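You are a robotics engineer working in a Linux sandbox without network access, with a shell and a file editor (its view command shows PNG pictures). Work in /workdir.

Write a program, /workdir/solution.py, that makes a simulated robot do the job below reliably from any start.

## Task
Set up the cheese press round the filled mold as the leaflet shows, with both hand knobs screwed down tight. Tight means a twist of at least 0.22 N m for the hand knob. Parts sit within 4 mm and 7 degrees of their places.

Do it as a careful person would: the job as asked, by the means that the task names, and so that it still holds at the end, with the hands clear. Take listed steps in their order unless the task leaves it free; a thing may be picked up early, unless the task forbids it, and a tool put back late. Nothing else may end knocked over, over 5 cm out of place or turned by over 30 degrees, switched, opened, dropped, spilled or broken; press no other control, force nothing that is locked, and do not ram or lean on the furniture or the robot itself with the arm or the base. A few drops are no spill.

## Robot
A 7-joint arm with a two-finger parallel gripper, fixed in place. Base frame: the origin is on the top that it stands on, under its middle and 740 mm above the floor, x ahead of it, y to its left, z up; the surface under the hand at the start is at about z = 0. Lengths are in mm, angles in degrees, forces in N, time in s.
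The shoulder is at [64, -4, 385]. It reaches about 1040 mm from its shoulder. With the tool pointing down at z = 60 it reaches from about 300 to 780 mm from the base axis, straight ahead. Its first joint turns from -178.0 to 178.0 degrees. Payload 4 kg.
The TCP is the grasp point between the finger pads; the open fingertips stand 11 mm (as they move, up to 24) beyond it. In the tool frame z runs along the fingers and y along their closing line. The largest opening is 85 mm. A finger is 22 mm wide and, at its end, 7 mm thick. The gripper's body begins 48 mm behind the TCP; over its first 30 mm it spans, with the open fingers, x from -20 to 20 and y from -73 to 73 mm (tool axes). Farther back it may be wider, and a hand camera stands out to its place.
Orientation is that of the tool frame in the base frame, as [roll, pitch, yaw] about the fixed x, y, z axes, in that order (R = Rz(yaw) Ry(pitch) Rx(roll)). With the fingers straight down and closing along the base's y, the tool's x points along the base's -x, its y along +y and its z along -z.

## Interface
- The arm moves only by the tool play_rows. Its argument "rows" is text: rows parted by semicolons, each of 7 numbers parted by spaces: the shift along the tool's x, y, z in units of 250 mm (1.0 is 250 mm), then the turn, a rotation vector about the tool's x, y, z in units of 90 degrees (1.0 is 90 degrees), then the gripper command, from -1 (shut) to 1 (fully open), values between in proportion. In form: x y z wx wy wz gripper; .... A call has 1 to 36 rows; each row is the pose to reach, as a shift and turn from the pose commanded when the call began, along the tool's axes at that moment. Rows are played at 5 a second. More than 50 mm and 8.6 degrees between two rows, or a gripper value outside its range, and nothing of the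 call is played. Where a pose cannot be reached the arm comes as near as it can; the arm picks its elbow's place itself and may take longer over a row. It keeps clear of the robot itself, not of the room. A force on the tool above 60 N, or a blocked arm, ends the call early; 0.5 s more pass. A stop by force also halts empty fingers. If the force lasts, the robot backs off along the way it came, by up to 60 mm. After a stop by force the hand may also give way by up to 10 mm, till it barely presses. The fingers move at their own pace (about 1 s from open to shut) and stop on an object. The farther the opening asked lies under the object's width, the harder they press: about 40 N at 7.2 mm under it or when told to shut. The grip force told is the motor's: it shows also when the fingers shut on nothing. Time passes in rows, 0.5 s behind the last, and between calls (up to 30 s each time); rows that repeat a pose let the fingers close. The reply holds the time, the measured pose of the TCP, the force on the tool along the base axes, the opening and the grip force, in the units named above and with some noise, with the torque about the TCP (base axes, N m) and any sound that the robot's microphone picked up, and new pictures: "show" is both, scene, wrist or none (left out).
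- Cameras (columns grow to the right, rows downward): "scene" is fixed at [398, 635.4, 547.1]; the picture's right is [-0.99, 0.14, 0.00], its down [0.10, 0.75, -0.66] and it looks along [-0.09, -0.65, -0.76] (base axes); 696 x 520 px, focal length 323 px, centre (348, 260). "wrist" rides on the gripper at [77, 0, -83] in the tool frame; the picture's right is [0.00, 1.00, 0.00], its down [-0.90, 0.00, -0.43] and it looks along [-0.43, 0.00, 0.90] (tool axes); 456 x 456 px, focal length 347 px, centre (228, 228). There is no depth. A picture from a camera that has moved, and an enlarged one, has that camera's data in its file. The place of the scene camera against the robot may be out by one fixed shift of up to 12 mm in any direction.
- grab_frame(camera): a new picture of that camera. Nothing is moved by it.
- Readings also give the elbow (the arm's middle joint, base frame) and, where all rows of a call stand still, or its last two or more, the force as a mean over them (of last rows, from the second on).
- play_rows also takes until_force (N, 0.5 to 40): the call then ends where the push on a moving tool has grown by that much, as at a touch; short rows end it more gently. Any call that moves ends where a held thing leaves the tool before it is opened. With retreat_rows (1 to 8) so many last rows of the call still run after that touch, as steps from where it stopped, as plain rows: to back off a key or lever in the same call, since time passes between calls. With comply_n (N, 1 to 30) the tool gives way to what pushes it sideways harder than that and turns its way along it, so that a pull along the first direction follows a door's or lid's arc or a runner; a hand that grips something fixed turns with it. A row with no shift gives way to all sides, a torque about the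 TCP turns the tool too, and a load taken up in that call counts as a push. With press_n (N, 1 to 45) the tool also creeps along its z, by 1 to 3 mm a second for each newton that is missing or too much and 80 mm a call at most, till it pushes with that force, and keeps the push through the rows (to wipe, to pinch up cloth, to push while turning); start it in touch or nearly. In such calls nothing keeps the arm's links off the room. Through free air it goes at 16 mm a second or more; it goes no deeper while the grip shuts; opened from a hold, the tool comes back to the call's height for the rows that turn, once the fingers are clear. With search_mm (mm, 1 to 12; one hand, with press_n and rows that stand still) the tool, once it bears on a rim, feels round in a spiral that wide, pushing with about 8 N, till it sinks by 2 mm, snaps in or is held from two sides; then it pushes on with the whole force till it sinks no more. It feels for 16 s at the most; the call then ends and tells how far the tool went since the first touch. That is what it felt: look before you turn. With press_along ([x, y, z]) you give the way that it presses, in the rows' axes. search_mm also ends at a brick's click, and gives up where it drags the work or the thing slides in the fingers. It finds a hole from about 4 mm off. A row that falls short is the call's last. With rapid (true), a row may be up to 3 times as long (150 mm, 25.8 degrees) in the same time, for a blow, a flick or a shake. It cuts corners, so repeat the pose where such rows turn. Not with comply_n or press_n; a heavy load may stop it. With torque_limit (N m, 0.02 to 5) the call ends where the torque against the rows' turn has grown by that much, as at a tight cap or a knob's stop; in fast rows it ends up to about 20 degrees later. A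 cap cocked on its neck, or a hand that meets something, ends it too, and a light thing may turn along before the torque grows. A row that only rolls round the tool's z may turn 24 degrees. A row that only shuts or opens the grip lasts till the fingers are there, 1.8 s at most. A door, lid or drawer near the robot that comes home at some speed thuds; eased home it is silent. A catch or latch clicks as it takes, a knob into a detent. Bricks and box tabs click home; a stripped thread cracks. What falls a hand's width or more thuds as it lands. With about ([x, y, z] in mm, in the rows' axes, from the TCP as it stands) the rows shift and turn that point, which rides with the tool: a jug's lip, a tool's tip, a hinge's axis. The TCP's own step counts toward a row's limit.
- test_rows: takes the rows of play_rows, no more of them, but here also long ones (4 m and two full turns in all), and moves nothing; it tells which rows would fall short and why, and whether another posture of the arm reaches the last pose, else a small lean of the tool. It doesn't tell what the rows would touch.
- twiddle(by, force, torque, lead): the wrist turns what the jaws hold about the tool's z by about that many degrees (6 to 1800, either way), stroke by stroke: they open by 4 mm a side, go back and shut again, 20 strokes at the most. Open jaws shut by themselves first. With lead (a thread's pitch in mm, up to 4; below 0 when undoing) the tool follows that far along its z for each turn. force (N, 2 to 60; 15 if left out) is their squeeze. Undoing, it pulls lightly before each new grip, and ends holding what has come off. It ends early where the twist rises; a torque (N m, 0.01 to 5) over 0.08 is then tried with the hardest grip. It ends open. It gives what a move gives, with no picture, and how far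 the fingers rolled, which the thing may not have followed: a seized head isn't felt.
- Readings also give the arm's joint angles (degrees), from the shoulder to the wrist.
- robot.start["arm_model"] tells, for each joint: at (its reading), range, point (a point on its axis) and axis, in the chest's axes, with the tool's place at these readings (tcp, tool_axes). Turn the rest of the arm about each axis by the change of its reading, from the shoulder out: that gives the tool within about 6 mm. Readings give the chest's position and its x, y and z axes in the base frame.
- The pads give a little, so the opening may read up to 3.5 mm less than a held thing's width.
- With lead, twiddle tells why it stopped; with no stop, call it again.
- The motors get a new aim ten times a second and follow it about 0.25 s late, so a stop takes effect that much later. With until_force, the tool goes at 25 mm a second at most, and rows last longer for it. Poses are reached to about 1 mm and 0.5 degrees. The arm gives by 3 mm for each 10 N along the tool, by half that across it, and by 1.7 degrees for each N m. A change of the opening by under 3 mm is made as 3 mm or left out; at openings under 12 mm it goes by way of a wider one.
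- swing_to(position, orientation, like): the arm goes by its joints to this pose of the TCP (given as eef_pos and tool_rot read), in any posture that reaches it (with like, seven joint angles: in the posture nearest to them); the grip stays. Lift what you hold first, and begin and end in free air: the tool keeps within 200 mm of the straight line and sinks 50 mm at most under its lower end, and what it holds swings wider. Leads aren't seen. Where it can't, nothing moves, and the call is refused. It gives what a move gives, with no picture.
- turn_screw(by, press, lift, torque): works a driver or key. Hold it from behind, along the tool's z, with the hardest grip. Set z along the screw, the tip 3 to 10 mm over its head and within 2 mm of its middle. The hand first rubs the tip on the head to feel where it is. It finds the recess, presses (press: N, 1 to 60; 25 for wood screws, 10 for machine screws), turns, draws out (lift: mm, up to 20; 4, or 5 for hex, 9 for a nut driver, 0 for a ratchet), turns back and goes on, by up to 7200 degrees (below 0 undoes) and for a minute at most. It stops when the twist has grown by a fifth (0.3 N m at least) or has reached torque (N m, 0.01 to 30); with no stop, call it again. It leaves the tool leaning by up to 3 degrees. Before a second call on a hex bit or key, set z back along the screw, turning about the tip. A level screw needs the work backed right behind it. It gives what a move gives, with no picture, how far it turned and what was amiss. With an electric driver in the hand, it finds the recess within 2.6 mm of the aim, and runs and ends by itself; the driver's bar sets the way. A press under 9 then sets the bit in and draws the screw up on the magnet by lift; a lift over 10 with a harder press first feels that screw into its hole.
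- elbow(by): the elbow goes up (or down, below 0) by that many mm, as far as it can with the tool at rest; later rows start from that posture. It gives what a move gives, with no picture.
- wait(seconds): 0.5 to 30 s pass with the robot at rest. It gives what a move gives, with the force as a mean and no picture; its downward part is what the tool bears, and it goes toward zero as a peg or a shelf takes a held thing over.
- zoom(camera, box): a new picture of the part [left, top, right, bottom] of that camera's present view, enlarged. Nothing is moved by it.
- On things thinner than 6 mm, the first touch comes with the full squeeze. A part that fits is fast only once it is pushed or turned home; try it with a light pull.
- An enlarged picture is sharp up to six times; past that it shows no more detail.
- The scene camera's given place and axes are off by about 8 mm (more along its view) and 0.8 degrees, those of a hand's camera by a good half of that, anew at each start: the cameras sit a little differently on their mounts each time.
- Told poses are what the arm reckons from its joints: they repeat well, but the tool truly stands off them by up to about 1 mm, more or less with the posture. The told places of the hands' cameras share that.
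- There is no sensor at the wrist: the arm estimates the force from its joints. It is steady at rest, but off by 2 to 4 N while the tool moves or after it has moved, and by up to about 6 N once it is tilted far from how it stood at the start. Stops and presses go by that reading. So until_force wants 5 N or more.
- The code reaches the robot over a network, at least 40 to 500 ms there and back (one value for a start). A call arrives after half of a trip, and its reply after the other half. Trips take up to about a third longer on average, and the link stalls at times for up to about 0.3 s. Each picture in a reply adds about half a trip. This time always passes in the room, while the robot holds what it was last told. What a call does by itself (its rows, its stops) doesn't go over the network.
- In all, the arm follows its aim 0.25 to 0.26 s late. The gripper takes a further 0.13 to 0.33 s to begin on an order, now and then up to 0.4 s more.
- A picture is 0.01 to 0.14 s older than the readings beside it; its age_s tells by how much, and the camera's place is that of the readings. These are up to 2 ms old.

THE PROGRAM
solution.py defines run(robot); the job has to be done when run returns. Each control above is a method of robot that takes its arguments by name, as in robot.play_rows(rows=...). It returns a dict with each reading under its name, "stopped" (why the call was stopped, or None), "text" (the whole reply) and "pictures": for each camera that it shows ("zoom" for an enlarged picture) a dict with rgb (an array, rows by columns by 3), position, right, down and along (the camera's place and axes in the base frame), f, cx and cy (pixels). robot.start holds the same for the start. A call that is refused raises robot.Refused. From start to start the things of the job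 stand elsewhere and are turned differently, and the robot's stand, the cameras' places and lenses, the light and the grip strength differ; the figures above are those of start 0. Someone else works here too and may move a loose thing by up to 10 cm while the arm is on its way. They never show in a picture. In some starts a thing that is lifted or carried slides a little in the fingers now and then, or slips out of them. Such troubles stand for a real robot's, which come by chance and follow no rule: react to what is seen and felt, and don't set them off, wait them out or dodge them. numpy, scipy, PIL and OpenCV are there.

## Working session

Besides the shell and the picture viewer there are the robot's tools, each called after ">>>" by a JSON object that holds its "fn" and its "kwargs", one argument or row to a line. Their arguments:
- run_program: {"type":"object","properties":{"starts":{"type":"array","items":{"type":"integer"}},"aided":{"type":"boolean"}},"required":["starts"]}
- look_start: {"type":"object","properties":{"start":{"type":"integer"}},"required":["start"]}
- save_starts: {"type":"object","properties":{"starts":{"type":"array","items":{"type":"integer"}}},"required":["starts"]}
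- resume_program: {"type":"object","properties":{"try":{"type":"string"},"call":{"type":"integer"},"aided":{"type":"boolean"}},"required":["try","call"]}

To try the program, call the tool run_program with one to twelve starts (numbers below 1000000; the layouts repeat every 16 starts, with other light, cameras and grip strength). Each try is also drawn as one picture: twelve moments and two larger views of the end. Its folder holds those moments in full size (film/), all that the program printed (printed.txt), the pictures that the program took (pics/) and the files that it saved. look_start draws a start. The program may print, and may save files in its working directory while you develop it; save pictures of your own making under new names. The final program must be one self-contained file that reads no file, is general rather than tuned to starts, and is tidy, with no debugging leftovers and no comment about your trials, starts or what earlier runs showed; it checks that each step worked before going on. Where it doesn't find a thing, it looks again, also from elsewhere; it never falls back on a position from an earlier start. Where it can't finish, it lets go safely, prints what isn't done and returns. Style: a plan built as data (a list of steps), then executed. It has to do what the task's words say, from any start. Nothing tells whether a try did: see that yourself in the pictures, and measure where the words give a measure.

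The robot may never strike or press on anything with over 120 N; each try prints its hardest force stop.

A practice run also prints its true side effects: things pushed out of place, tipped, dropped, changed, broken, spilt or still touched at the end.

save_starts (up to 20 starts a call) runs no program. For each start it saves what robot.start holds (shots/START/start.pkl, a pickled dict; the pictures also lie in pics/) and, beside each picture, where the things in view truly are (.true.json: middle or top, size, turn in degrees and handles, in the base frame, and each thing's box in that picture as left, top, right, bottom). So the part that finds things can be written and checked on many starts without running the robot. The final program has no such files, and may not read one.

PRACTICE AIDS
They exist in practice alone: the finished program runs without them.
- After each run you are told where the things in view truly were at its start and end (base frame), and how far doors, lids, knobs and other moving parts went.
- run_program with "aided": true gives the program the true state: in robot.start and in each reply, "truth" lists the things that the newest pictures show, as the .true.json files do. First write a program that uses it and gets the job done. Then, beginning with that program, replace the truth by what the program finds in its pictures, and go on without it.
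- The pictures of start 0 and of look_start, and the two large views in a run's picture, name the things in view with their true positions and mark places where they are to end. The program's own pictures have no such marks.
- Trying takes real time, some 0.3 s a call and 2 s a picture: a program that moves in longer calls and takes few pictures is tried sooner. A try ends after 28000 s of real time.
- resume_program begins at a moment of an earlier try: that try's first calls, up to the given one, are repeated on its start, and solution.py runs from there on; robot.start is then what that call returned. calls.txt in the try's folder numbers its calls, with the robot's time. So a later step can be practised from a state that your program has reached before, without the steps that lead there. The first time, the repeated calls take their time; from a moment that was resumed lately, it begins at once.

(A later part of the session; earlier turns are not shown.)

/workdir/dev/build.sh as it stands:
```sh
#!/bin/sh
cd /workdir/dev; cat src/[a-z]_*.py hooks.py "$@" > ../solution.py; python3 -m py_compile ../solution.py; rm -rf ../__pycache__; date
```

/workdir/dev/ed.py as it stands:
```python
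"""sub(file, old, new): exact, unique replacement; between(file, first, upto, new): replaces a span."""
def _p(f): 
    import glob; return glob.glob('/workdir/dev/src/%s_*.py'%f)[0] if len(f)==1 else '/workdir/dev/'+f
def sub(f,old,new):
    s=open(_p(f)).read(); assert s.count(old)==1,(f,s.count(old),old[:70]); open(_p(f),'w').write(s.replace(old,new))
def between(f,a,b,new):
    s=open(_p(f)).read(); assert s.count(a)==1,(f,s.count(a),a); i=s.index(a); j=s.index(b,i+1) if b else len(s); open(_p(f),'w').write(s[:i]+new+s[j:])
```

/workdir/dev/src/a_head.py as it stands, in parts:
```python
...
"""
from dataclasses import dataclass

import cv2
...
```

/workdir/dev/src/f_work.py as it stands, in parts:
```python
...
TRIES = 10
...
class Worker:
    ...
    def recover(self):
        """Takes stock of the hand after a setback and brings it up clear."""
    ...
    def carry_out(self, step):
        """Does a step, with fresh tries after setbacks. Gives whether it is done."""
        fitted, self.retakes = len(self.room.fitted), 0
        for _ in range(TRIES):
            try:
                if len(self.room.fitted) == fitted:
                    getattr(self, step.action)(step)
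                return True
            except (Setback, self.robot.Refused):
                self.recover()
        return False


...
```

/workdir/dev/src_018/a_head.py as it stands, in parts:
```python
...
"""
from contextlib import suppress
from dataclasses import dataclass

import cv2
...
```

```bash
cd /workdir/dev; cp -r src src_021; python3 - <<'EOF'
from ed import *
sub('f', '''        fitted, self.retakes = len(self.room.fitted), 0
        for _ in range(TRIES):
            try:
                if len(self.room.fitted) == fitted:
                    getattr(self, step.action)(step)
                return True
            except (Setback, self.robot.Refused):
                self.recover()
        return False
''', '''        fitted, self.retakes = len(self.room.fitted), 0
        for _ in range(TRIES):
            with suppress(Setback, self.robot.Refused):
                if len(self.room.fitted) == fitted:
                    getattr(self, step.action)(step)
                return True
            with suppress(self.robot.Refused):
                self.recover()
        return False
''')
sub('a', 'from dataclasses import dataclass\n', 'from contextlib import suppress\nfrom dataclasses import dataclass\n')
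EOF
sh build.sh
```

```text
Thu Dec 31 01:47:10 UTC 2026
```

>>> {"fn": "run_program", "kwargs": {
  "starts": [92,93,94,95,96,97,98,99,100,101,102,103],
  "aided": true
}}

```text
start 92: the program ran to its end; ended at 850 s after 274 calls; force stops 0; side effects: none; picture: runs/022_start92/film.png
truly, at the start (base frame, mm): whey pan middle [55.0, 340.0, 10.0], turned -78.0 degrees; filled cheese mold middle [315.0, 444.0, 39.0], turned -34.0 degrees; follower middle [508.0, 83.0, 19.0], turned 106.0 degrees; pusher block middle [393.0, -8.0, 23.0], turned -149.0 degrees; pressure bar middle [681.0, -95.0, 9.0], turned 153.0 degrees; press spring middle [666.0, 47.0, 17.0], turned 68.0 degrees; thrust collar middle [502.0, -49.0, 6.0], turned -120.0 degrees; press spring middle [581.0, 181.0, 17.0], turned 42.0 degrees; thrust collar middle [347.0, -169.0, 6.0], turned 130.0 degrees; hand knob middle [-43.0, 456.0, 12.0], turned 77.0 degrees; hand knob middle [160.0, 528.0, 12.0], turned 139.0 degrees; cheese press leaflet middle [741.0, 217.0, 133.0], turned -45.0 degrees; cheese press base middle [305.0, 204.0, 108.0], turned -45.0 degrees
truly, at the end (base frame, mm): whey pan middle [306.0, 205.0, 43.0], turned 135.0 degrees; filled cheese mold middle [306.0, 204.0, 75.0], turned -131.0 degrees; follower middle [307.0, 205.0, 105.0], turned 114.0 degrees; pusher block middle [307.0, 205.0, 121.0], turned -148.0 degrees; pressure bar middle [306.0, 203.0, 153.0], turned 134.0 degrees; press spring middle [368.0, 140.0, 179.0], turned 91.0 degrees; thrust collar middle [242.0, 267.0, 202.0], turned -52.0 degrees; press spring middle [242.0, 267.0, 180.0], turned 98.0 degrees; thrust collar middle [369.0, 140.0, 201.0], turned -169.0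 degrees; hand knob middle [242.0, 267.0, 219.0], turned 101.0 degrees; hand knob middle [369.0, 140.0, 218.0], turned -118.0 degrees; cheese press base middle [305.0, 204.0, 108.0], turned -45.0 degrees
The cheese press is set up and both hand knobs are tight.

start 93: the program ran to its end; ended at 1006 s after 325 calls; force stops 0; side effects: none; picture: runs/022_start93/film.png
truly, at the start (base frame, mm): whey pan middle [504.0, 423.0, 10.0], turned -149.0 degrees; filled cheese mold middle [735.0, 126.0, 39.0], turned -60.0 degrees; follower middle [305.0, 167.0, 19.0], turned -130.0 degrees; pusher block middle [168.0, -32.0, 23.0], turned 128.0 degrees; pressure bar middle [383.0, -135.0, 9.0], turned 61.0 degrees; press spring middle [168.0, 201.0, 17.0], turned -167.0 degrees; thrust collar middle [303.0, -52.0, 6.0], turned 179.0 degrees; press spring middle [598.0, 40.0, 17.0], turned -168.0 degrees; thrust collar middle [532.0, -42.0, 6.0], turned -130.0 degrees; hand knob middle [912.0, 445.0, 12.0], turned -135.0 degrees; hand knob middle [699.0, 334.0, 12.0], turned -5.0 degrees; cheese press base middle [557.0, 189.0, 108.0], turned -135.0 degrees
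truly, at the end (base frame, mm): whey pan middle [558.0, 190.0, 43.0], turned -133.0 degrees; filled cheese mold middle [558.0, 191.0, 76.0], turned -30.0 degrees; follower middle [560.0, 191.0, 105.0], turned -169.0 degrees; pusher block middle [560.0, 191.0, 121.0], turned 142.0 degrees; pressure bar middle [557.0, 189.0, 153.0], turned 45.0 degrees; press spring middle [495.0, 126.0, 179.0], turned 160.0 degrees; thrust collar middle [621.0, 253.0, 202.0], turned -136.0 degrees; press spring middle [620.0, 252.0, 180.0], turned -150.0 degrees; thrust collar middle [493.0, 125.0, 201.0], turned -109.0 degrees; hand knob middle [621.0, 253.0, 219.0], turned -72.0 degrees; hand knob middle [494.0, 126.0, 218.0], turned 165.0 degrees; cheese press base middle [557.0, 190.0, 108.0], turned -135.0 degrees
The cheese press is set up and both hand knobs are tight.

start 94: the program ran to its end; ended at 977 s after 351 calls; force stops 0; side effects: none; picture: runs/022_start94/film.png
truly, at the start (base frame, mm): whey pan middle [227.0, 532.0, 10.0], turned 52.0 degrees; filled cheese mold middle [396.0, 507.0, 39.0], turned 13.0 degrees; follower middle [470.0, 91.0, 19.0], turned -122.0 degrees; pusher block middle [731.0, 240.0, 23.0], turned -135.0 degrees; pressure bar middle [621.0, 442.0, 9.0], turned -178.0 degrees; press spring middle [578.0, 310.0, 17.0], turned -21.0 degrees; thrust collar middle [659.0, 99.0, 6.0], turned 93.0 degrees; press spring middle [841.0, 264.0, 17.0], turned 172.0 degrees; thrust collar middle [687.0, 49.0, 6.0], turned 75.0 degrees; hand knob middle [22.0, 234.0, 12.0], turned -150.0 degrees; hand knob middle [60.0, 380.0, 12.0], turned 55.0 degrees; cheese press base middle [422.0, 310.0, 108.0], turned 0.0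 degrees
truly, at the end (base frame, mm): whey pan middle [423.0, 310.0, 43.0], turned 2.0 degrees; filled cheese mold middle [424.0, 310.0, 75.0], turned -40.0 degrees; follower middle [425.0, 311.0, 105.0], turned -93.0 degrees; pusher block middle [425.0, 311.0, 121.0], turned -112.0 degrees; pressure bar middle [422.0, 310.0, 153.0], turned -180.0 degrees; press spring middle [511.0, 311.0, 179.0], turned -8.0 degrees; thrust collar middle [513.0, 310.0, 201.0], turned 118.0 degrees; press spring middle [332.0, 310.0, 180.0], turned -171.0 degrees; thrust collar middle [332.0, 310.0, 202.0], turned 127.0 degrees; hand knob middle [512.0, 310.0, 218.0], turned -28.0 degrees; hand knob middle [332.0, 310.0, 219.0], turned 69.0 degrees; cheese press base middle [422.0, 310.0, 108.0], turned 0.0 degrees
The cheese press is set up and both hand knobs are tight.

start 95: the program ran to its end; ended at 912 s after 303 calls; force stops 0; side effects: none; picture: runs/022_start95/film.png
truly, at the start (base frame, mm): whey pan middle [52.0, 295.0, 10.0], turned -26.0 degrees; filled cheese mold middle [190.0, 576.0, 39.0], turned -53.0 degrees; follower middle [356.0, -32.0, 19.0], turned 46.0 degrees; pusher block middle [172.0, 8.0, 23.0], turned 56.0 degrees; pressure bar middle [402.0, -181.0, 9.0], turned 19.0 degrees; press spring middle [439.0, 42.0, 17.0], turned 6.0 degrees; thrust collar middle [417.0, 279.0, 6.0], turned 123.0 degrees; press spring middle [625.0, 36.0, 17.0], turned 28.0 degrees; thrust collar middle [514.0, 136.0, 6.0], turned -64.0 degrees; hand knob middle [119.0, 499.0, 12.0], turned 135.0 degrees; hand knob middle [150.0, 382.0, 12.0], turned -91.0 degrees; cheese press leaflet middle [743.0, 227.0, 133.0], turned -46.0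 degrees
truly, at the end (base frame, mm): whey pan middle [307.0, 202.0, 43.0], turned -165.0 degrees; filled cheese mold middle [308.0, 203.0, 75.0], turned -165.0 degrees; follower middle [309.0, 204.0, 105.0], turned 68.0 degrees; pusher block middle [309.0, 204.0, 121.0], turned 41.0 degrees; pressure bar middle [307.0, 203.0, 153.0], turned -45.0 degrees; press spring middle [369.0, 139.0, 179.0], turned 29.0 degrees; press spring middle [241.0, 266.0, 180.0], turned 88.0 degrees; thrust collar middle [242.0, 266.0, 202.0], turned -17.0 degrees; hand knob middle [369.0, 140.0, 219.0], turned -55.0 degrees; hand knob middle [242.0, 267.0, 219.0], turned -93.0 degrees; cheese press base middle [306.0, 203.0, 108.0], turned -45.0 degrees
The cheese press is set up and both hand knobs are tight.

start 96: the program ran to its end; ended at 916 s after 283 calls; force stops 0; side effects: none; picture: runs/022_start96/film.png
truly, at the start (base frame, mm): whey pan middle [131.0, 309.0, 10.0], turned 7.0 degrees; filled cheese mold middle [-65.0, 380.0, 39.0], turned -105.0 degrees; follower middle [464.0, 148.0, 19.0], turned 159.0 degrees; pusher block middle [691.0, 122.0, 23.0], turned -43.0 degrees; pressure bar middle [712.0, 418.0, 9.0], turned -166.0 degrees; press spring middle [569.0, 490.0, 17.0], turned 154.0 degrees; thrust collar middle [435.0, 481.0, 6.0], turned -13.0 degrees; press spring middle [548.0, 62.0, 17.0], turned -52.0 degrees; thrust collar middle [627.0, 211.0, 6.0], turned -150.0 degrees; hand knob middle [193.0, 568.0, 12.0], turned -84.0 degrees; hand knob middle [282.0, 541.0, 12.0], turned 30.0 degrees; cheese press base middle [372.0, 360.0, 108.0], turned 0.0 degrees
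truly, at the end (base frame, mm): whey pan middle [373.0, 360.0, 43.0], turned -57.0 degrees; filled cheese mold middle [372.0, 360.0, 75.0], turned 151.0 degrees; follower middle [373.0, 361.0, 105.0], turned -179.0 degrees; pusher block middle [374.0, 361.0, 121.0], turned -5.0 degrees; pressure bar middle [372.0, 359.0, 153.0], turned 180.0 degrees; press spring middle [462.0, 360.0, 179.0], turned 152.0 degrees; thrust collar middle [462.0, 360.0, 202.0], turned -52.0 degrees; press spring middle [281.0, 360.0, 179.0], turned -4.0 degrees; thrust collar middle [283.0, 360.0, 202.0], turned -111.0 degrees; hand knob middle [282.0, 360.0, 219.0], turned -137.0 degrees; hand knob middle [462.0, 360.0, 219.0], turned -102.0 degrees; cheese press base middle [372.0, 360.0, 108.0], turned 0.0 degrees
The cheese press is set up and both hand knobs are tight.

start 97: the program ran to its end; ended at 903 s after 315 calls; force stops 0; side effects: none; picture: runs/022_start97/film.png
truly, at the start (base frame, mm): whey pan middle [169.0, 586.0, 10.0], turned -99.0 degrees; filled cheese mold middle [538.0, 499.0, 39.0], turned 25.0 degrees; follower middle [138.0, 293.0, 19.0], turned -116.0 degrees; pusher block middle [298.0, 47.0, 23.0], turned -134.0 degrees; pressure bar middle [475.0, 172.0, 9.0], turned 76.0 degrees; thrust collar middle [411.0, -72.0, 6.0], turned -4.0 degrees; press spring middle [504.0, 312.0, 17.0], turned 142.0 degrees; thrust collar middle [353.0, 172.0, 6.0], turned 82.0 degrees; hand knob middle [388.0, 621.0, 12.0], turned -1.0 degrees; hand knob middle [304.0, 740.0, 12.0], turned -78.0 degrees; cheese press leaflet middle [686.0, 104.0, 133.0], turned -87.0 degrees
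truly, at the end (base frame, mm): whey pan middle [360.0, 429.0, 43.0], turned -91.0 degrees; filled cheese mold middle [360.0, 429.0, 75.0], turned 62.0 degrees; follower middle [360.0, 429.0, 105.0], turned -146.0 degrees; pusher block middle [361.0, 429.0, 121.0], turned -97.0 degrees; pressure bar middle [360.0, 427.0, 153.0], turned 89.0 degrees; hand knob middle [360.0, 518.0, 219.0], turned -16.0 degrees; hand knob middle [360.0, 338.0, 219.0], turned 151.0 degrees; cheese press base middle [360.0, 428.0, 108.0], turned -90.0 degrees
The cheese press is set up and both hand knobs are tight.

start 98: the program ran to its end; ended at 1072 s after 366 calls; force stops 0; side effects: none; picture: runs/022_start98/film.png
truly, at the start (base frame, mm): whey pan middle [91.0, 406.0, 10.0], turned -51.0 degrees; filled cheese mold middle [225.0, 623.0, 39.0], turned -47.0 degrees; follower middle [359.0, -80.0, 19.0], turned -28.0 degrees; pusher block middle [259.0, 40.0, 23.0], turned 81.0 degrees; pressure bar middle [418.0, 304.0, 9.0], turned 120.0 degrees; press spring middle [175.0, 86.0, 17.0], turned 138.0 degrees; thrust collar middle [549.0, -33.0, 6.0], turned -136.0 degrees; press spring middle [528.0, 118.0, 17.0], turned 19.0 degrees; thrust collar middle [697.0, 56.0, 6.0], turned -96.0 degrees; hand knob middle [276.0, 453.0, 12.0], turned -119.0 degrees; hand knob middle [68.0, 599.0, 12.0], turned -154.0 degrees; cheese press leaflet middle [731.0, 227.0, 133.0], turned -44.0 degrees; cheese press base middle [305.0, 204.0, 108.0], turned -45.0 degrees
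truly, at the end (base frame, mm): whey pan middle [307.0, 202.0, 43.0], turned -165.0 degrees; filled cheese mold middle [307.0, 203.0, 75.0], turned -159.0 degrees; follower middle [307.0, 204.0, 105.0], turned 2.0 degrees; pusher block middle [308.0, 204.0, 121.0], turned 110.0 degrees; pressure bar middle [306.0, 203.0, 153.0], turned -45.0 degrees; press spring middle [370.0, 140.0, 179.0], turned 174.0 degrees; thrust collar middle [241.0, 267.0, 202.0], turned -76.0 degrees; press spring middle [242.0, 266.0, 179.0], turned 61.0 degrees; thrust collar middle [370.0, 140.0, 202.0], turned -75.0 degrees; hand knob middle [241.0, 267.0, 219.0], turned 165.0 degrees; hand knob middle [369.0, 140.0, 219.0], turned 33.0 degrees; cheese press base middle [305.0, 204.0, 108.0], turned -45.0 degrees
The cheese press is set up and both hand knobs are tight.

start 99: the program ran to its end; ended at 833 s after 287 calls; force stops 0; side effects: none; picture: runs/022_start99/film.png
truly, at the start (base frame, mm): whey pan middle [229.0, 255.0, 10.0], turned -103.0 degrees; filled cheese mold middle [490.0, 306.0, 39.0], turned 81.0 degrees; follower middle [103.0, -254.0, 19.0], turned -109.0 degrees; pusher block middle [295.0, -182.0, 23.0], turned 127.0 degrees; pressure bar middle [422.0, -319.0, 9.0], turned 65.0 degrees; press spring middle [492.0, -61.0, 17.0], turned -133.0 degrees; thrust collar middle [219.0, -232.0, 6.0], turned 130.0 degrees; press spring middle [554.0, -165.0, 17.0], turned 99.0 degrees; thrust collar middle [276.0, -275.0, 6.0], turned -34.0 degrees; hand knob middle [353.0, 304.0, 12.0], turned -120.0 degrees; hand knob middle [296.0, 417.0, 12.0], turned 84.0 degrees; cheese press leaflet middle [690.0, -289.0, 133.0], turned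 -89.0 degrees; cheese press base middle [360.0, 28.0, 108.0], turned -90.0 degrees
truly, at the end (base frame, mm): whey pan middle [361.0, 29.0, 43.0], turned 89.0 degrees; filled cheese mold middle [361.0, 30.0, 75.0], turned 126.0 degrees; follower middle [361.0, 29.0, 105.0], turned 3.0 degrees; pusher block middle [361.0, 29.0, 121.0], turned -151.0 degrees; pressure bar middle [360.0, 28.0, 153.0], turned -90.0 degrees; press spring middle [360.0, 118.0, 180.0], turned -111.0 degrees; thrust collar middle [361.0, 118.0, 202.0], turned -163.0 degrees; press spring middle [360.0, -62.0, 179.0], turned 129.0 degrees; thrust collar middle [360.0, -62.0, 201.0], turned 1.0 degrees; hand knob middle [360.0, -62.0, 218.0], turned -2.0 degrees; hand knob middle [360.0, 118.0, 219.0], turned 101.0 degrees; cheese press base middle [360.0, 28.0, 108.0], turned -90.0 degrees
The cheese press is set up and both hand knobs are tight.

start 100: the program ran to its end; ended at 879 s after 314 calls; force stops 0; side effects: none; picture: runs/022_start100/film.png
truly, at the start (base frame, mm): whey pan middle [370.0, 146.0, 10.0], turned 123.0 degrees; filled cheese mold middle [631.0, 149.0, 39.0], turned -176.0 degrees; follower middle [428.0, -191.0, 19.0], turned -95.0 degrees; pusher block middle [563.0, -247.0, 23.0], turned 54.0 degrees; pressure bar middle [775.0, -227.0, 9.0], turned -135.0 degrees; press spring middle [893.0, -271.0, 17.0], turned -103.0 degrees; thrust collar middle [511.0, -291.0, 6.0], turned -38.0 degrees; press spring middle [720.0, -86.0, 17.0], turned 91.0 degrees; thrust collar middle [648.0, -127.0, 6.0], turned 163.0 degrees; hand knob middle [311.0, 272.0, 12.0], turned 97.0 degrees; hand knob middle [151.0, 273.0, 12.0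], turned 98.0 degrees; cheese press base middle [518.0, -8.0, 108.0], turned -45.0 degrees
truly, at the end (base frame, mm): whey pan middle [518.0, -8.0, 43.0], turned 12.0 degrees; filled cheese mold middle [518.0, -7.0, 75.0], turned 137.0 degrees; follower middle [519.0, -7.0, 105.0], turned -65.0 degrees; pusher block middle [519.0, -7.0, 121.0], turned 75.0 degrees; pressure bar middle [518.0, -9.0, 153.0], turned 135.0 degrees; press spring middle [454.0, 55.0, 180.0], turned -61.0 degrees; thrust collar middle [582.0, -72.0, 201.0], turned -26.0 degrees; thrust collar middle [455.0, 55.0, 202.0], turned -180.0 degrees; hand knob middle [454.0, 55.0, 219.0], turned 112.0 degrees; hand knob middle [581.0, -72.0, 218.0], turned 176.0 degrees; cheese press base middle [517.0, -9.0, 108.0], turned -45.0 degrees
The cheese press is set up and both hand knobs are tight.

start 101: the program ran to its end; ended at 891 s after 304 calls; force stops 0; side effects: none; picture: runs/022_start101/film.png
truly, at the start (base frame, mm): whey pan middle [214.0, 275.0, 10.0], turned -61.0 degrees; filled cheese mold middle [583.0, 56.0, 39.0], turned 25.0 degrees; follower middle [167.0, -230.0, 19.0], turned 151.0 degrees; pusher block middle [331.0, -197.0, 23.0], turned 64.0 degrees; pressure bar middle [470.0, -304.0, 9.0], turned -92.0 degrees; press spring middle [400.0, -178.0, 17.0], turned -105.0 degrees; thrust collar middle [396.0, -281.0, 6.0], turned 156.0 degrees; press spring middle [329.0, -270.0, 17.0], turned -121.0 degrees; thrust collar middle [529.0, -87.0, 6.0], turned 42.0 degrees; hand knob middle [351.0, 434.0, 12.0], turned 168.0 degrees; hand knob middle [440.0, 407.0, 12.0], turned -150.0 degrees; cheese press leaflet middle [684.0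, -272.0, 133.0], turned -90.0 degrees; cheese press base middle [360.0, 28.0, 108.0], turned -90.0 degrees
truly, at the end (base frame, mm): whey pan middle [362.0, 29.0, 42.0], turned -31.0 degrees; filled cheese mold middle [363.0, 29.0, 75.0], turned 100.0 degrees; follower middle [363.0, 28.0, 105.0], turned -112.0 degrees; pusher block middle [363.0, 28.0, 121.0], turned 147.0 degrees; pressure bar middle [361.0, 28.0, 153.0], turned 90.0 degrees; press spring middle [361.0, -63.0, 179.0], turned -90.0 degrees; thrust collar middle [361.0, -62.0, 201.0], turned 49.0 degrees; hand knob middle [360.0, 118.0, 219.0], turned 96.0 degrees; hand knob middle [361.0, -62.0, 218.0], turned -1.0 degrees; cheese press base middle [361.0, 28.0, 108.0], turned -90.0 degrees
The cheese press is set up and both hand knobs are tight.

start 102: the program ran to its end; ended at 975 s after 323 calls; force stops 0; side effects: none; picture: runs/022_start102/film.png
truly, at the start (base frame, mm): whey pan middle [332.0, 558.0, 10.0], turned -105.0 degrees; filled cheese mold middle [444.0, 731.0, 39.0], turned -115.0 degrees; follower middle [304.0, 124.0, 19.0], turned 101.0 degrees; pusher block middle [216.0, -28.0, 23.0], turned -16.0 degrees; pressure bar middle [395.0, 6.0, 9.0], turned -164.0 degrees; thrust collar middle [233.0, 339.0, 6.0], turned -36.0 degrees; press spring middle [463.0, 109.0, 17.0], turned -13.0 degrees; thrust collar middle [314.0, -133.0, 6.0], turned -98.0 degrees; hand knob middle [495.0, 461.0, 12.0], turned 85.0 degrees; hand knob middle [297.0, 695.0, 12.0], turned -135.0 degrees; cheese press leaflet middle [674.0, -19.0, 133.0], turned -88.0 degrees
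truly, at the end (base frame, mm): whey pan middle [361.0, 329.0, 43.0], turned -89.0 degrees; filled cheese mold middle [363.0, 329.0, 75.0], turned -70.0 degrees; follower middle [364.0, 328.0, 105.0], turned 114.0 degrees; pusher block middle [365.0, 328.0, 121.0], turned 31.0 degrees; pressure bar middle [360.0, 328.0, 153.0], turned -90.0 degrees; press spring middle [360.0, 237.0, 179.0], turned 0.0 degrees; hand knob middle [360.0, 239.0, 219.0], turned -49.0 degrees; hand knob middle [360.0, 419.0, 219.0], turned -152.0 degrees; cheese press base middle [360.0, 329.0, 108.0], turned -90.0 degrees
The cheese press is set up and both hand knobs are tight.

start 103: the program ran to its end; ended at 913 s after 319 calls; force stops 0; side effects: none; picture: runs/022_start103/film.png
truly, at the start (base frame, mm): whey pan middle [127.0, 385.0, 10.0], turned -143.0 degrees; filled cheese mold middle [338.0, 446.0, 39.0], turned -137.0 degrees; follower middle [368.0, -225.0, 19.0], turned 175.0 degrees; pusher block middle [714.0, -204.0, 23.0], turned -123.0 degrees; pressure bar middle [684.0, -20.0, 9.0], turned 177.0 degrees; press spring middle [563.0, 231.0, 17.0], turned -145.0 degrees; thrust collar middle [567.0, -95.0, 6.0], turned -136.0 degrees; press spring middle [561.0, 26.0, 17.0], turned -62.0 degrees; thrust collar middle [780.0, -125.0, 6.0], turned -78.0 degrees; hand knob middle [346.0, 295.0, 12.0], turned -130.0 degrees; hand knob middle [459.0, 305.0, 12.0], turned -151.0 degrees; cheese press base middle [412.0, 98.0, 108.0], turned -45.0 degrees
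truly, at the end (base frame, mm): whey pan middle [412.0, 98.0, 43.0], turned 75.0 degrees; filled cheese mold middle [412.0, 97.0, 75.0], turned 125.0 degrees; follower middle [413.0, 98.0, 105.0], turned -133.0 degrees; pusher block middle [414.0, 99.0, 121.0], turned -108.0 degrees; pressure bar middle [412.0, 98.0, 153.0], turned 135.0 degrees; press spring middle [348.0, 161.0, 180.0], turned -150.0 degrees; thrust collar middle [348.0, 162.0, 202.0], turned -100.0 degrees; press spring middle [477.0, 34.0, 179.0], turned -5.0 degrees; thrust collar middle [476.0, 34.0, 201.0], turned -74.0 degrees; hand knob middle [475.0, 34.0, 218.0], turned 47.0 degrees; hand knob middle [348.0, 161.0, 219.0], turned -145.0 degrees; cheese press base middle [412.0, 98.0, 108.0], turned -45.0 degrees
The cheese press is set up and both hand knobs are tight.
```

```bash
cd /workdir/dev; cat t_seat.py | head -30; python3 - <<'EOF'
import pickle
r=pickle.load(open('../runs/022_start102/rec.pkl','rb'))
print(r[20]['truth'][:2] if r[20]['truth'] else None)
print([ (x['n'],x['by']) for x in r][:36])
EOF
grep -A60 "STEP whey" ../runs/022_start102/notes.log | grep -E "STEP|in hand|press |lined|lowered|placed|searched|SETB" | cut -c1-150 | head -32
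```

```text
exec(open('/workdir/dev/t_pan.py').read().split("if __name__=='__main__':\n    both")[0])
INV={v.name:k for k,v in NM.items()}
from collections import defaultdict
O=defaultdict(list)
for r in runs([int(a) for a in sys.argv[1:]]):
    R=recs(r)
    for n,x in R.items():
        if x['by'].startswith('add_part') and not x['held'] and n+1 in R and len(R[n+1]['fitted'])>len(x['fitted']):
            name,P=R[n+1]['fitted'][-1]; k=KINDS[name]; v=view(r,n)
            T=[t for t in x['truth'] or [] if t['name']==INV[name] and np.linalg.norm(np.array(t['centre'])-Thing(k,P).middle)<30]
            if k is FOLLOWER: v.keep_only(apply(x['fitted'][-1][1], spokes(32) * 45.5 + MOLD.height * UP))
            s=fit_thing([v],Thing(k,P),P,(2,2,3,2,2,1.*(k is BAR)),4.0)
            O[name].append([*(s.middle-T[0]['centre']),s.pose[2,3]-P[2,3],angle_between(s.pose[:3,2],UP),T[0]['tilt'],s.score,colour_share(v,s)] if T else [np.nan]*8)
for k,a in O.items():
    a=np.array(a); print(k,len(a),'\n  min',np.nanmin(a,0),'\n  max',np.nanmax(a,0))
[{'name': 'whey pan', 'centre': [360.0, 329.0, 43.0], 'size': [125.0, 125.0, 20.0], 'yaw': -89.0, 'tilt': 0, 'foot_top_z': [33.0, 53.0]}, {'name': 'filled cheese mold', 'centre': [361.0, 329.0, 76.0], 'size': [101.0, 101.0, 78.0], 'yaw': -69.0, 'tilt': 0, 'foot_top_z': [37.0, 115.0]}]
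[(2, 'find_press/carry_out'), (3, 'calibrate/find_press'), (4, 'calibrate/find_press'), (5, 'calibrate/find_press'), (6, 'calibrate/find_press'), (7, 'survey/_spy_survey'), (8, 'survey/_spy_survey'), (9, 'look_for/measure'), (10, 'look_for/measure'), (11, 'reach_for/pick_up'), (12, 'bring_over/add_part'), (13, 'inspect/add_part'), (14, 'look_for/measure'), (15, 'reach_for/pick_up'), (16, 'set_aside/fetch'), (17, 'look_for/measure'), (18, 'reach_for/pick_up'), (19, 'bring_over/add_part'), (20, 'inspect/add_part'), (21, 'look_for/measure'), (22, 'reach_for/pick_up'), (23, 'bring_over/add_part'), (24, 'inspect/add_part'), (25, 'look_for/measure'), (26, 'reach_for/pick_up'), (27, 'set_aside/fetch'), (28, 'look_for/measure'), (29, 'reach_for/pick_up'), (30, 'bring_over/add_part'), (31, 'inspect/add_part'), (32, 'look_for/measure'), (33, 'reach_for/pick_up'), (34, 'bring_over/add_part'), (35, 'inspect/add_part'), (36, 'look_for/measure'), (37, 'reach_for/pick_up')]
[35 c22 p8] STEP whey pan between the pins
[64 c36 p12] in hand whey pan 1.0 [0. 0. 0.] [-0.  0. -0.]
[64 c36 p12] press 0.75 [-0.    0.21 -0.  ] [0.   0.   0.02]
[67 c38 p12] lined up [-0.11 -0.15  0.27] [ 0.4  1.9 -2.1]
[71 c39 p12] lowered 35.39 [ 0.59 -0.25] [ 0.1  0.2 -1.7]
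[74 c42 p13] press 0.84 [0.04 0.18 0.01] [0.   0.   0.02]
[74 c42 p13] placed 0.98 1.0 [ 0.88 -0.43  0.08] [ 0.32 -0.15  0.08] 0.07
[74 c42 p13] STEP filled mold in the pan
[95 c53 p16] in hand filled mold 0.98 [-1.37  7.41  4.2 ] [-6.19  0.19 -0.74]
[125 c68 p19] in hand filled mold 0.85 [-0.64 -1.24  0.99] [1.05 0.09 0.37]
[125 c68 p19] press 1.0 [0.   0.14 0.01] [ 0.  0. -0.]
[130 c71 p19] lined up [ 0.02  0.09 -0.58] [-0.7  0.1 -5.5]
[133 c72 p19] lowered 36.18 [0.62 0.29] [-1.5  1.5 -4.5]
[137 c75 p20] press 0.84 [0.78 0.09 0.09] [0.   0.   0.01]
[137 c75 p20] placed 0.84 0.84 [ 0.92  0.82 -0.56] [ 0.07 -0.13 -0.56] 0.2
[137 c75 p20] STEP follower on the curd
[158 c87 p23] in hand follower 0.86 [ 0.09 -0.25  0.09] [-0.06 -0.09 -0.  ]
[158 c87 p23] press 0.96 [ 0.18 -0.08 -0.04] [ 0.  0. -0.]
[161 c89 p23] lined up [-0.26 -0.03 -0.11] [ 0.2 -0.3 -1.3]
[165 c90 p23] lowered 85.89 [0.44 0.17] [-0.2  0.7  0.2]
[169 c93 p24] press 0.86 [-0.21  0.11  0.04] [ 0.    0.   -0.02]
[169 c93 p24] placed 0.97 1.0 [ 1.25  0.44 -0.43] [ 0.49  0.11 -0.43] 0.29
[169 c93 p24] STEP pusher block on the follower
[189 c104 p27] in hand pusher block 0.79 [-0.11  0.11 -0.04] [-0.57  0.15  0.  ]
[219 c120 p30] in hand pusher block 0.97 [ 0.14 -0.21 -0.21] [-0.33  0.13 -0.  ]
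[219 c120 p30] press 0.87 [0.01 0.26 0.04] [0.   0.   0.02]
[222 c122 p30] lined up [ 0.21 -0.06 -1.26] [-0.9  0.  -3.8]
[225 c123 p30] lowered 97.84 [-0.49  0.04] [-1.2 -1.3 -1.8]
[229 c126 p31] press 0.82 [-0.09  0.02  0.03] [ 0.    0.   -0.03]
[229 c126 p31] placed 0.97 0.74 [ 1.39  0.34 -0.38] [ 0.82 -0.02 -0.38] 0.27
[229 c126 p31] STEP pressure bar over both rods
[250 c137 p34] in hand pressure bar 0.91 [-0.1  -0.6  -0.26] [-0.45  0.03  0.35]
```

```bash
cd /workdir/dev; cat > t_off.py <<'EOF'
import pickle,sys,glob,numpy as np
N=['cheese press base','whey pan','filled cheese mold','follower','pusher block','pressure bar']
for d in sys.argv[1:]:
    r=pickle.load(open('../runs/%s/rec.pkl'%d,'rb')); last=None
    print(d)
    B=None
    for x in r:
        if not x['truth'] or x['board'] is None: continue
        b=x['board'][:2,3]
        row=[]
        for n in N:
            t=[t for t in x['truth'] if t['name']==n and np.hypot(*(np.array(t['centre'][:2])-b))<15]
            row.append(tuple(int(c) for c in t[0]['centre'][:2]) if t else None)
        if last is None: last=[None]*6
        if any(a is not None and a!=b_ for a,b_ in zip(row,last)):
            last=[a or b_ for a,b_ in zip(row,last)]
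            print('  ',x['n'],x['by'][:12],len(x['fitted']),b.round(1),last)
EOF
python3 t_off.py 022_start102 021_start86 022_start101 022_start94
```

```text
022_start102
   3 calibrate/fi 0 [367.1 321.3] [(360, 328), None, None, None, None, None]
   12 bring_over/a 0 [359.5 327.7] [(360, 328), (359, 329), None, None, None, None]
   13 inspect/add_ 0 [359.7 327.7] [(360, 328), (360, 329), None, None, None, None]
   19 bring_over/a 1 [359.9 327.6] [(360, 328), (360, 329), (358, 327), None, None, None]
   20 inspect/add_ 1 [360.1 327.6] [(360, 328), (360, 329), (361, 329), None, None, None]
   23 bring_over/a 2 [360.1 326.8] [(360, 328), (360, 329), (361, 329), (360, 328), None, None]
   24 inspect/add_ 2 [360.1 326.7] [(360, 328), (360, 329), (361, 329), (362, 328), None, None]
   30 bring_over/a 3 [360.2 326.9] [(360, 328), (360, 329), (361, 329), (362, 328), (360, 327), None]
   31 inspect/add_ 3 [360.4 326.9] [(360, 328), (360, 329), (361, 329), (362, 328), (362, 327), None]
   35 inspect/add_ 4 [360.7 328. ] [(360, 328), (360, 329), (361, 329), (362, 328), (362, 328), (360, 329)]
   39 inspect/add_ 5 [359.6 327.2] [(360, 328), (360, 329), (361, 329), (362, 327), (362, 326), (360, 328)]
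   43 inspect/add_ 6 [360.6 326.9] [(360, 328), (360, 329), (361, 329), (362, 327), (362, 326), (360, 327)]
   47 inspect/add_ 7 [359.6 327. ] [(360, 328), (360, 329), (361, 329), (362, 327), (362, 326), (360, 328)]
   51 inspect/add_ 8 [360.6 326.8] [(360, 328), (360, 329), (361, 329), (362, 327), (362, 328), (360, 328)]
   58 look_for/mea 10 [359.6 328.1] [(360, 329), (361, 329), (363, 329), (364, 328), (364, 328), (359, 328)]
   61 take_knob/ti 11 [360.9 328.5] [(360, 329), (361, 329), (363, 329), (364, 328), (365, 328), (360, 328)]
021_start86
   3 calibrate/fi 0 [365.8 332.9] [(360, 328), None, None, None, None, None]
   12 bring_over/a 0 [360.  328.4] [(360, 328), (359, 329), None, None, None, None]
   19 bring_over/a 1 [360.2 328. ] [(360, 328), (359, 329), (360, 329), None, None, None]
   20 inspect/add_ 1 [360.1 328. ] [(360, 328), (359, 329), (360, 330), None, None, None]
   29 bring_over/a 2 [360.3 327.7] [(360, 328), (359, 329), (360, 330), (361, 328), None, None]
   30 inspect/add_ 2 [360.4 327.8] [(360, 328), (359, 329), (360, 330), (361, 329), None, None]
   36 bring_over/a 3 [360.3 328. ] [(360, 328), (359, 329), (360, 330), (361, 329), (360, 328), None]
   37 inspect/add_ 3 [360.3 327.8] [(360, 328), (359, 329), (360, 330), (361, 329), (361, 329), None]
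   41 inspect/add_ 4 [360.2 328.6] [(360, 328), (360, 329), (360, 330), (361, 329), (361, 329), (360, 328)]
   53 inspect/add_ 7 [360.2 327.9] [(360, 328), (360, 329), (360, 330), (361, 328), (361, 328), (359, 328)]
   57 inspect/add_ 8 [361.  328.3] [(360, 328), (360, 329), (360, 330), (361, 329), (362, 329), (360, 328)]
   81 look_for/exa 10 [360.6 328.6] [(360, 328), (360, 329), (361, 330), (363, 329), (363, 329), (360, 329)]
   92 take_knob/ti 11 [361.1 328.5] [(360, 328), (360, 329), (361, 330), (363, 329), (363, 329), (360, 328)]
   93 take_knob/ti 11 [361.1 328.5] [(360, 328), (360, 329), (361, 330), (363, 329), (363, 329), (360, 329)]
022_start101
   3 calibrate/fi 0 [363.6  21.1] [(360, 28), None, None, None, None, None]
   11 bring_over/a 0 [361.   28.8] [(360, 28), (360, 31), None, None, None, None]
   12 inspect/add_ 0 [360.9  28.8] [(360, 28), (361, 30), None, None, None, None]
   15 bring_over/a 1 [361.4  28.5] [(360, 28), (361, 30), (361, 28), None, None, None]
   16 inspect/add_ 1 [361.2  28.5] [(360, 28), (361, 30), (360, 29), None, None, None]
   19 bring_over/a 2 [361.3  28.4] [(360, 28), (361, 30), (360, 29), (360, 29), None, None]
   20 inspect/add_ 2 [360.9  27.7] [(360, 28), (361, 30), (360, 29), (361, 29), None, None]
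   23 bring_over/a 3 [361.   27.8] [(360, 28), (361, 30), (360, 29), (361, 29), (360, 29), None]
   24 inspect/add_ 3 [361.   27.3] [(360, 28), (361, 30), (360, 29), (362, 29), (362, 29), None]
   28 inspect/add_ 4 [361.5  28.3] [(360, 28), (361, 30), (360, 29), (362, 29), (362, 29), (360, 29)]
   48 look_for/mea 10 [361.3  28. ] [(360, 28), (362, 29), (362, 29), (362, 29), (362, 29), (360, 29)]
   51 take_knob/ti 11 [362.7  28.1] [(361, 28), (362, 29), (363, 29), (363, 29), (363, 28), (361, 28)]
   55 take_knob/ti 11 [362.7  28.1] [(361, 28), (362, 29), (363, 29), (363, 28), (363, 28), (361, 28)]
022_start94
   3 calibrate/fi 0 [416.  305.3] [(422, 310), None, None, None, None, None]
   14 bring_over/a 0 [423.  310.9] [(422, 310), (422, 309), None, None, None, None]
   15 inspect/add_ 0 [423.  311.7] [(422, 310), (423, 310), None, None, None, None]
   18 bring_over/a 1 [422.9 311.6] [(422, 310), (423, 310), (424, 310), None, None, None]
   22 bring_over/a 2 [422.  311.6] [(422, 310), (423, 310), (424, 310), (423, 311), None, None]
   23 inspect/add_ 2 [421.5 311.6] [(422, 310), (423, 310), (424, 310), (424, 310), None, None]
   26 bring_over/a 3 [421.8 311.4] [(422, 310), (423, 310), (424, 310), (424, 310), (422, 313), None]
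   27 inspect/add_ 3 [421.7 311.3] [(422, 310), (423, 310), (424, 310), (425, 311), (425, 311), None]
   34 inspect/add_ 4 [421.3 311.4] [(422, 310), (423, 310), (424, 310), (425, 311), (426, 311), (421, 310)]
   41 inspect/add_ 5 [421.9 311.4] [(422, 310), (423, 310), (424, 310), (425, 311), (426, 311), (422, 310)]
   56 inspect/add_ 8 [421.9 311.1] [(422, 310), (423, 310), (424, 310), (425, 311), (426, 311), (423, 310)]
   60 look_for/mea 10 [422.2 310.8] [(422, 310), (423, 310), (424, 310), (425, 311), (425, 311), (421, 310)]
   66 take_knob/ti 11 [422.2 310.4] [(422, 310), (423, 310), (424, 310), (425, 311), (425, 311), (422, 310)]
```

```bash
cd /workdir/runs; grep -A22 "STEP hand knob screwed onto the first" 022_start102/notes.log | cut -c1-170; c=$(grep -A22 "STEP hand knob screwed onto the first" 022_start102/notes.log | grep "lined up" | sed 's/.* c\([0-9]*\) .*/\1/'); awk -v c=$c '$1>=c && $1<=c+14' 022_start102/calls.log | cut -c1-330
```

```text
[434 c226 p51] STEP hand knob screwed onto the first rod
[440 c229 p52] measured hand knob 0.93 [ 0.02 -1.61  0.1 ]
[445 c232 p53] before closing True 0.77 0.91 [-0.23  0.38  0.23]
[447 c233 p53] gripped hand knob 40.4 False -0.0
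[452 c237 p54] in hand hand knob 0.83 [-0.37 -0.27  0.22] [-0.1  -0.23  0.  ]
[464 c244 p55] measured hand knob 0.92 [-0.18 -0.88  0.  ]
[469 c247 p56] before closing True 0.81 0.93 [-0.11  0.29  0.23]
[472 c249 p56] gripped hand knob 40.0 True 0.0
[479 c253 p57] in hand hand knob 0.82 [ 0.04 -0.26  0.03] [-0.12  0.18  0.  ]
[479 c253 p57] press 0.83 [-0.92 -2.28 -0.03] [0.   0.   0.05]
[483 c255 p57] lined up [ 0.03 -0.14 -0.37] [-0.1 -0.7  0.1]
[484 c256 p57] lowered 213.23 [-1.37  0.56] [-1.5  2.5 -2. ]
[489 c257 p57] started 160.0 212.03 [-2.5 -3.7  5.4] [61.8, 36.7, 12.5, 87.0, -8.9, 57.2, -87.9]
[491 c258 p57] pulled 212.03 [-0.5 -0.8 -4.9]
[550 c261 p57] twiddle 720.0 213.12 None [-0.57  0.86 28.58]
[610 c264 p57] twiddle 720.0 210.62 None [-0.57  0.26 29.68]
[654 c267 p57] twiddle 467.0 209.0 None [-0.37  0.36 28.9 ]
[657 c269 p57] elbow [-4.59  3.13  0.66] [54.5, 32.0, 0.0, 81.1, 0.5, 66.4, -47.2]
[657 c269 p57] STEP hand knob screwed onto the second rod
[660 c272 p58] measured hand knob 0.93 [-1.91  1.8   0.09]
[666 c275 p59] before closing True 0.75 0.9 [-0.38  0.81  0.3 ]
[670 c277 p59] gripped hand knob 40.0 True 0.0
[677 c281 p60] in hand hand knob 0.88 [-0.06 -0.33 -0.11] [ 0.06  0.33 -0.  ]
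255 play_rows {'rows': 2} 482.7 [361.6, 417.5, 250.3] [-179.5, 0.1, 118.8] [-0.1, -0.7, 0.1] [-0.14, -0.01, 0.06] 40.0 20.2 [36.8, 40.0, -29.5, 84.3, 20.9, 61.7, 48.1] []
256 play_rows {'rows': 4, 'until_force': 7.0} 484.1 [360.2, 418.2, 242.9] [-179.7, 0.0, 118.9] [-1.5, 2.5, -2.0] [0.05, -0.22, 0.08] 39.6 19.4 [37.0, 40.4, -29.3, 85.1, 21.2, 60.3, 47.8] ["stopped in row 4: the force on the tool changed by as much as was asked; the commanded pose now lies on the row's line, as far along as the t
257 play_rows {'rows': 22, 'press_n': 6} 489.3 [360.3, 418.4, 241.7] [-179.8, 0.0, -41.0] [-2.5, -3.7, 5.4] [0.2, 0.07, 0.09] 39.6 19.3 [61.8, 36.7, 12.5, 87.0, -8.9, 57.2, -87.9] []
258 play_rows {'rows': 4, 'until_force': 8.0} 490.9 [360.3, 418.3, 241.7] [-179.8, 0.1, -41.1] [-0.5, -0.8, -4.9] [0.31, 0.0, 0.07] 39.6 19.3 [61.8, 36.6, 12.5, 87.0, -8.9, 57.2, -87.9] []
259 play_rows {'rows': 2} 492.6 [360.0, 417.7, 243.7] [-179.8, 0.1, -41.1] [-0.4, 0.2, -2.2] [-0.05, 0.04, -0.02] 59.6 0.1 [61.8, 36.4, 12.5, 86.9, -8.9, 57.4, -88.0] ['mean force: [-0.43, -0.14, -3.12]']
260 play_rows {'rows': 24} 498.2 [360.8, 418.1, 243.6] [179.7, 0.1, 114.2] [-1.7, -1.7, -2.6] [0.02, -0.29, -0.05] 59.6 0.2 [37.8, 39.8, -28.0, 85.7, 20.7, 59.5, 43.4] []
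261 twiddle {'by': 720.0, 'force': 20, 'torque': 0.34, 'lead': 1.25} 550.2 [360.3, 418.9, 241.7] [179.7, -0.4, -66.1] [-0.4, -0.2, -2.1] [-0.05, -0.13, -0.06] 60.0 0.1 [66.3, 37.7, 19.9, 86.3, -13.8, 59.0, -109.1] ['mean force: [-0.37, -0.3, -2.0]', 'fingers rolled: 720.0', 'strokes: 5']
262 play_rows {'rows': 28} 556.5 [360.0, 418.8, 241.1] [-180.0, 0.4, 114.1] [-2.2, 0.1, -0.6] [-0.3, -0.39, 0.08] 60.0 0.0 [38.4, 40.1, -27.3, 85.4, 20.4, 59.7, 43.4] []
263 play_rows {'rows': 2} 557.7 [360.9, 418.3, 241.4] [-180.0, 0.3, 114.0] [-2.2, 0.3, -0.7] [-0.32, -0.38, 0.09] 60.0 0.1 [38.3, 40.1, -27.3, 85.3, 20.4, 59.7, 43.5] []
264 twiddle {'by': 720.0, 'force': 20, 'torque': 0.34, 'lead': 1.25} 609.7 [360.3, 418.3, 240.3] [179.7, 0.4, -66.3] [1.4, -0.9, -0.3] [0.06, 0.08, -0.12] 60.0 0.1 [65.7, 37.4, 19.4, 86.9, -14.3, 58.2, -108.6] ['mean force: [1.45, -0.82, -0.34]', 'fingers rolled: 720.0', 'strokes: 5']
265 play_rows {'rows': 28} 616.1 [360.6, 418.0, 240.2] [-179.9, -0.2, 114.5] [-0.7, -0.4, 0.4] [-0.1, -0.2, 0.11] 60.0 0.1 [37.6, 40.2, -28.0, 85.7, 20.4, 59.2, 44.1] []
266 play_rows {'rows': 2} 617.2 [360.3, 418.1, 239.0] [179.8, 0.2, 114.5] [0.3, -0.1, 0.5] [-0.04, -0.05, 0.14] 60.0 0.0 [38.1, 40.1, -27.6, 85.9, 20.7, 59.0, 43.5] []
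267 twiddle {'by': 466.85358902698323, 'force': 20, 'torque': 0.34, 'lead': 1.25} 654.0 [360.5, 418.4, 237.9] [179.9, -0.6, 7.5] [-0.6, -2.5, -0.5] [0.24, -0.02, 0.11] 60.0 0.0 [54.5, 36.7, 0.1, 87.0, 0.5, 56.0, -47.3] ['mean force: [-0.63, -2.47, -0.51]', 'fingers rolled: 467.0', 'strokes: 4']
268 play_rows {'rows': 2} 655.1 [360.5, 418.4, 237.9] [179.9, -0.6, 7.5] [-0.7, -2.5, -0.4] [0.24, -0.04, 0.11] 60.0 0.1 [54.5, 36.7, 0.1, 87.0, 0.5, 56.0, -47.3] ['mean force: [-0.67, -2.51, -0.48]']
269 play_rows {'rows': 6} 657.0 [359.8, 417.5, 308.1] [179.9, -0.6, 7.5] [-0.9, -1.3, -0.1] [0.11, -0.21, -0.05] 60.0 0.0 [54.5, 32.0, 0.0, 81.1, 0.5, 66.4, -47.2] []
```

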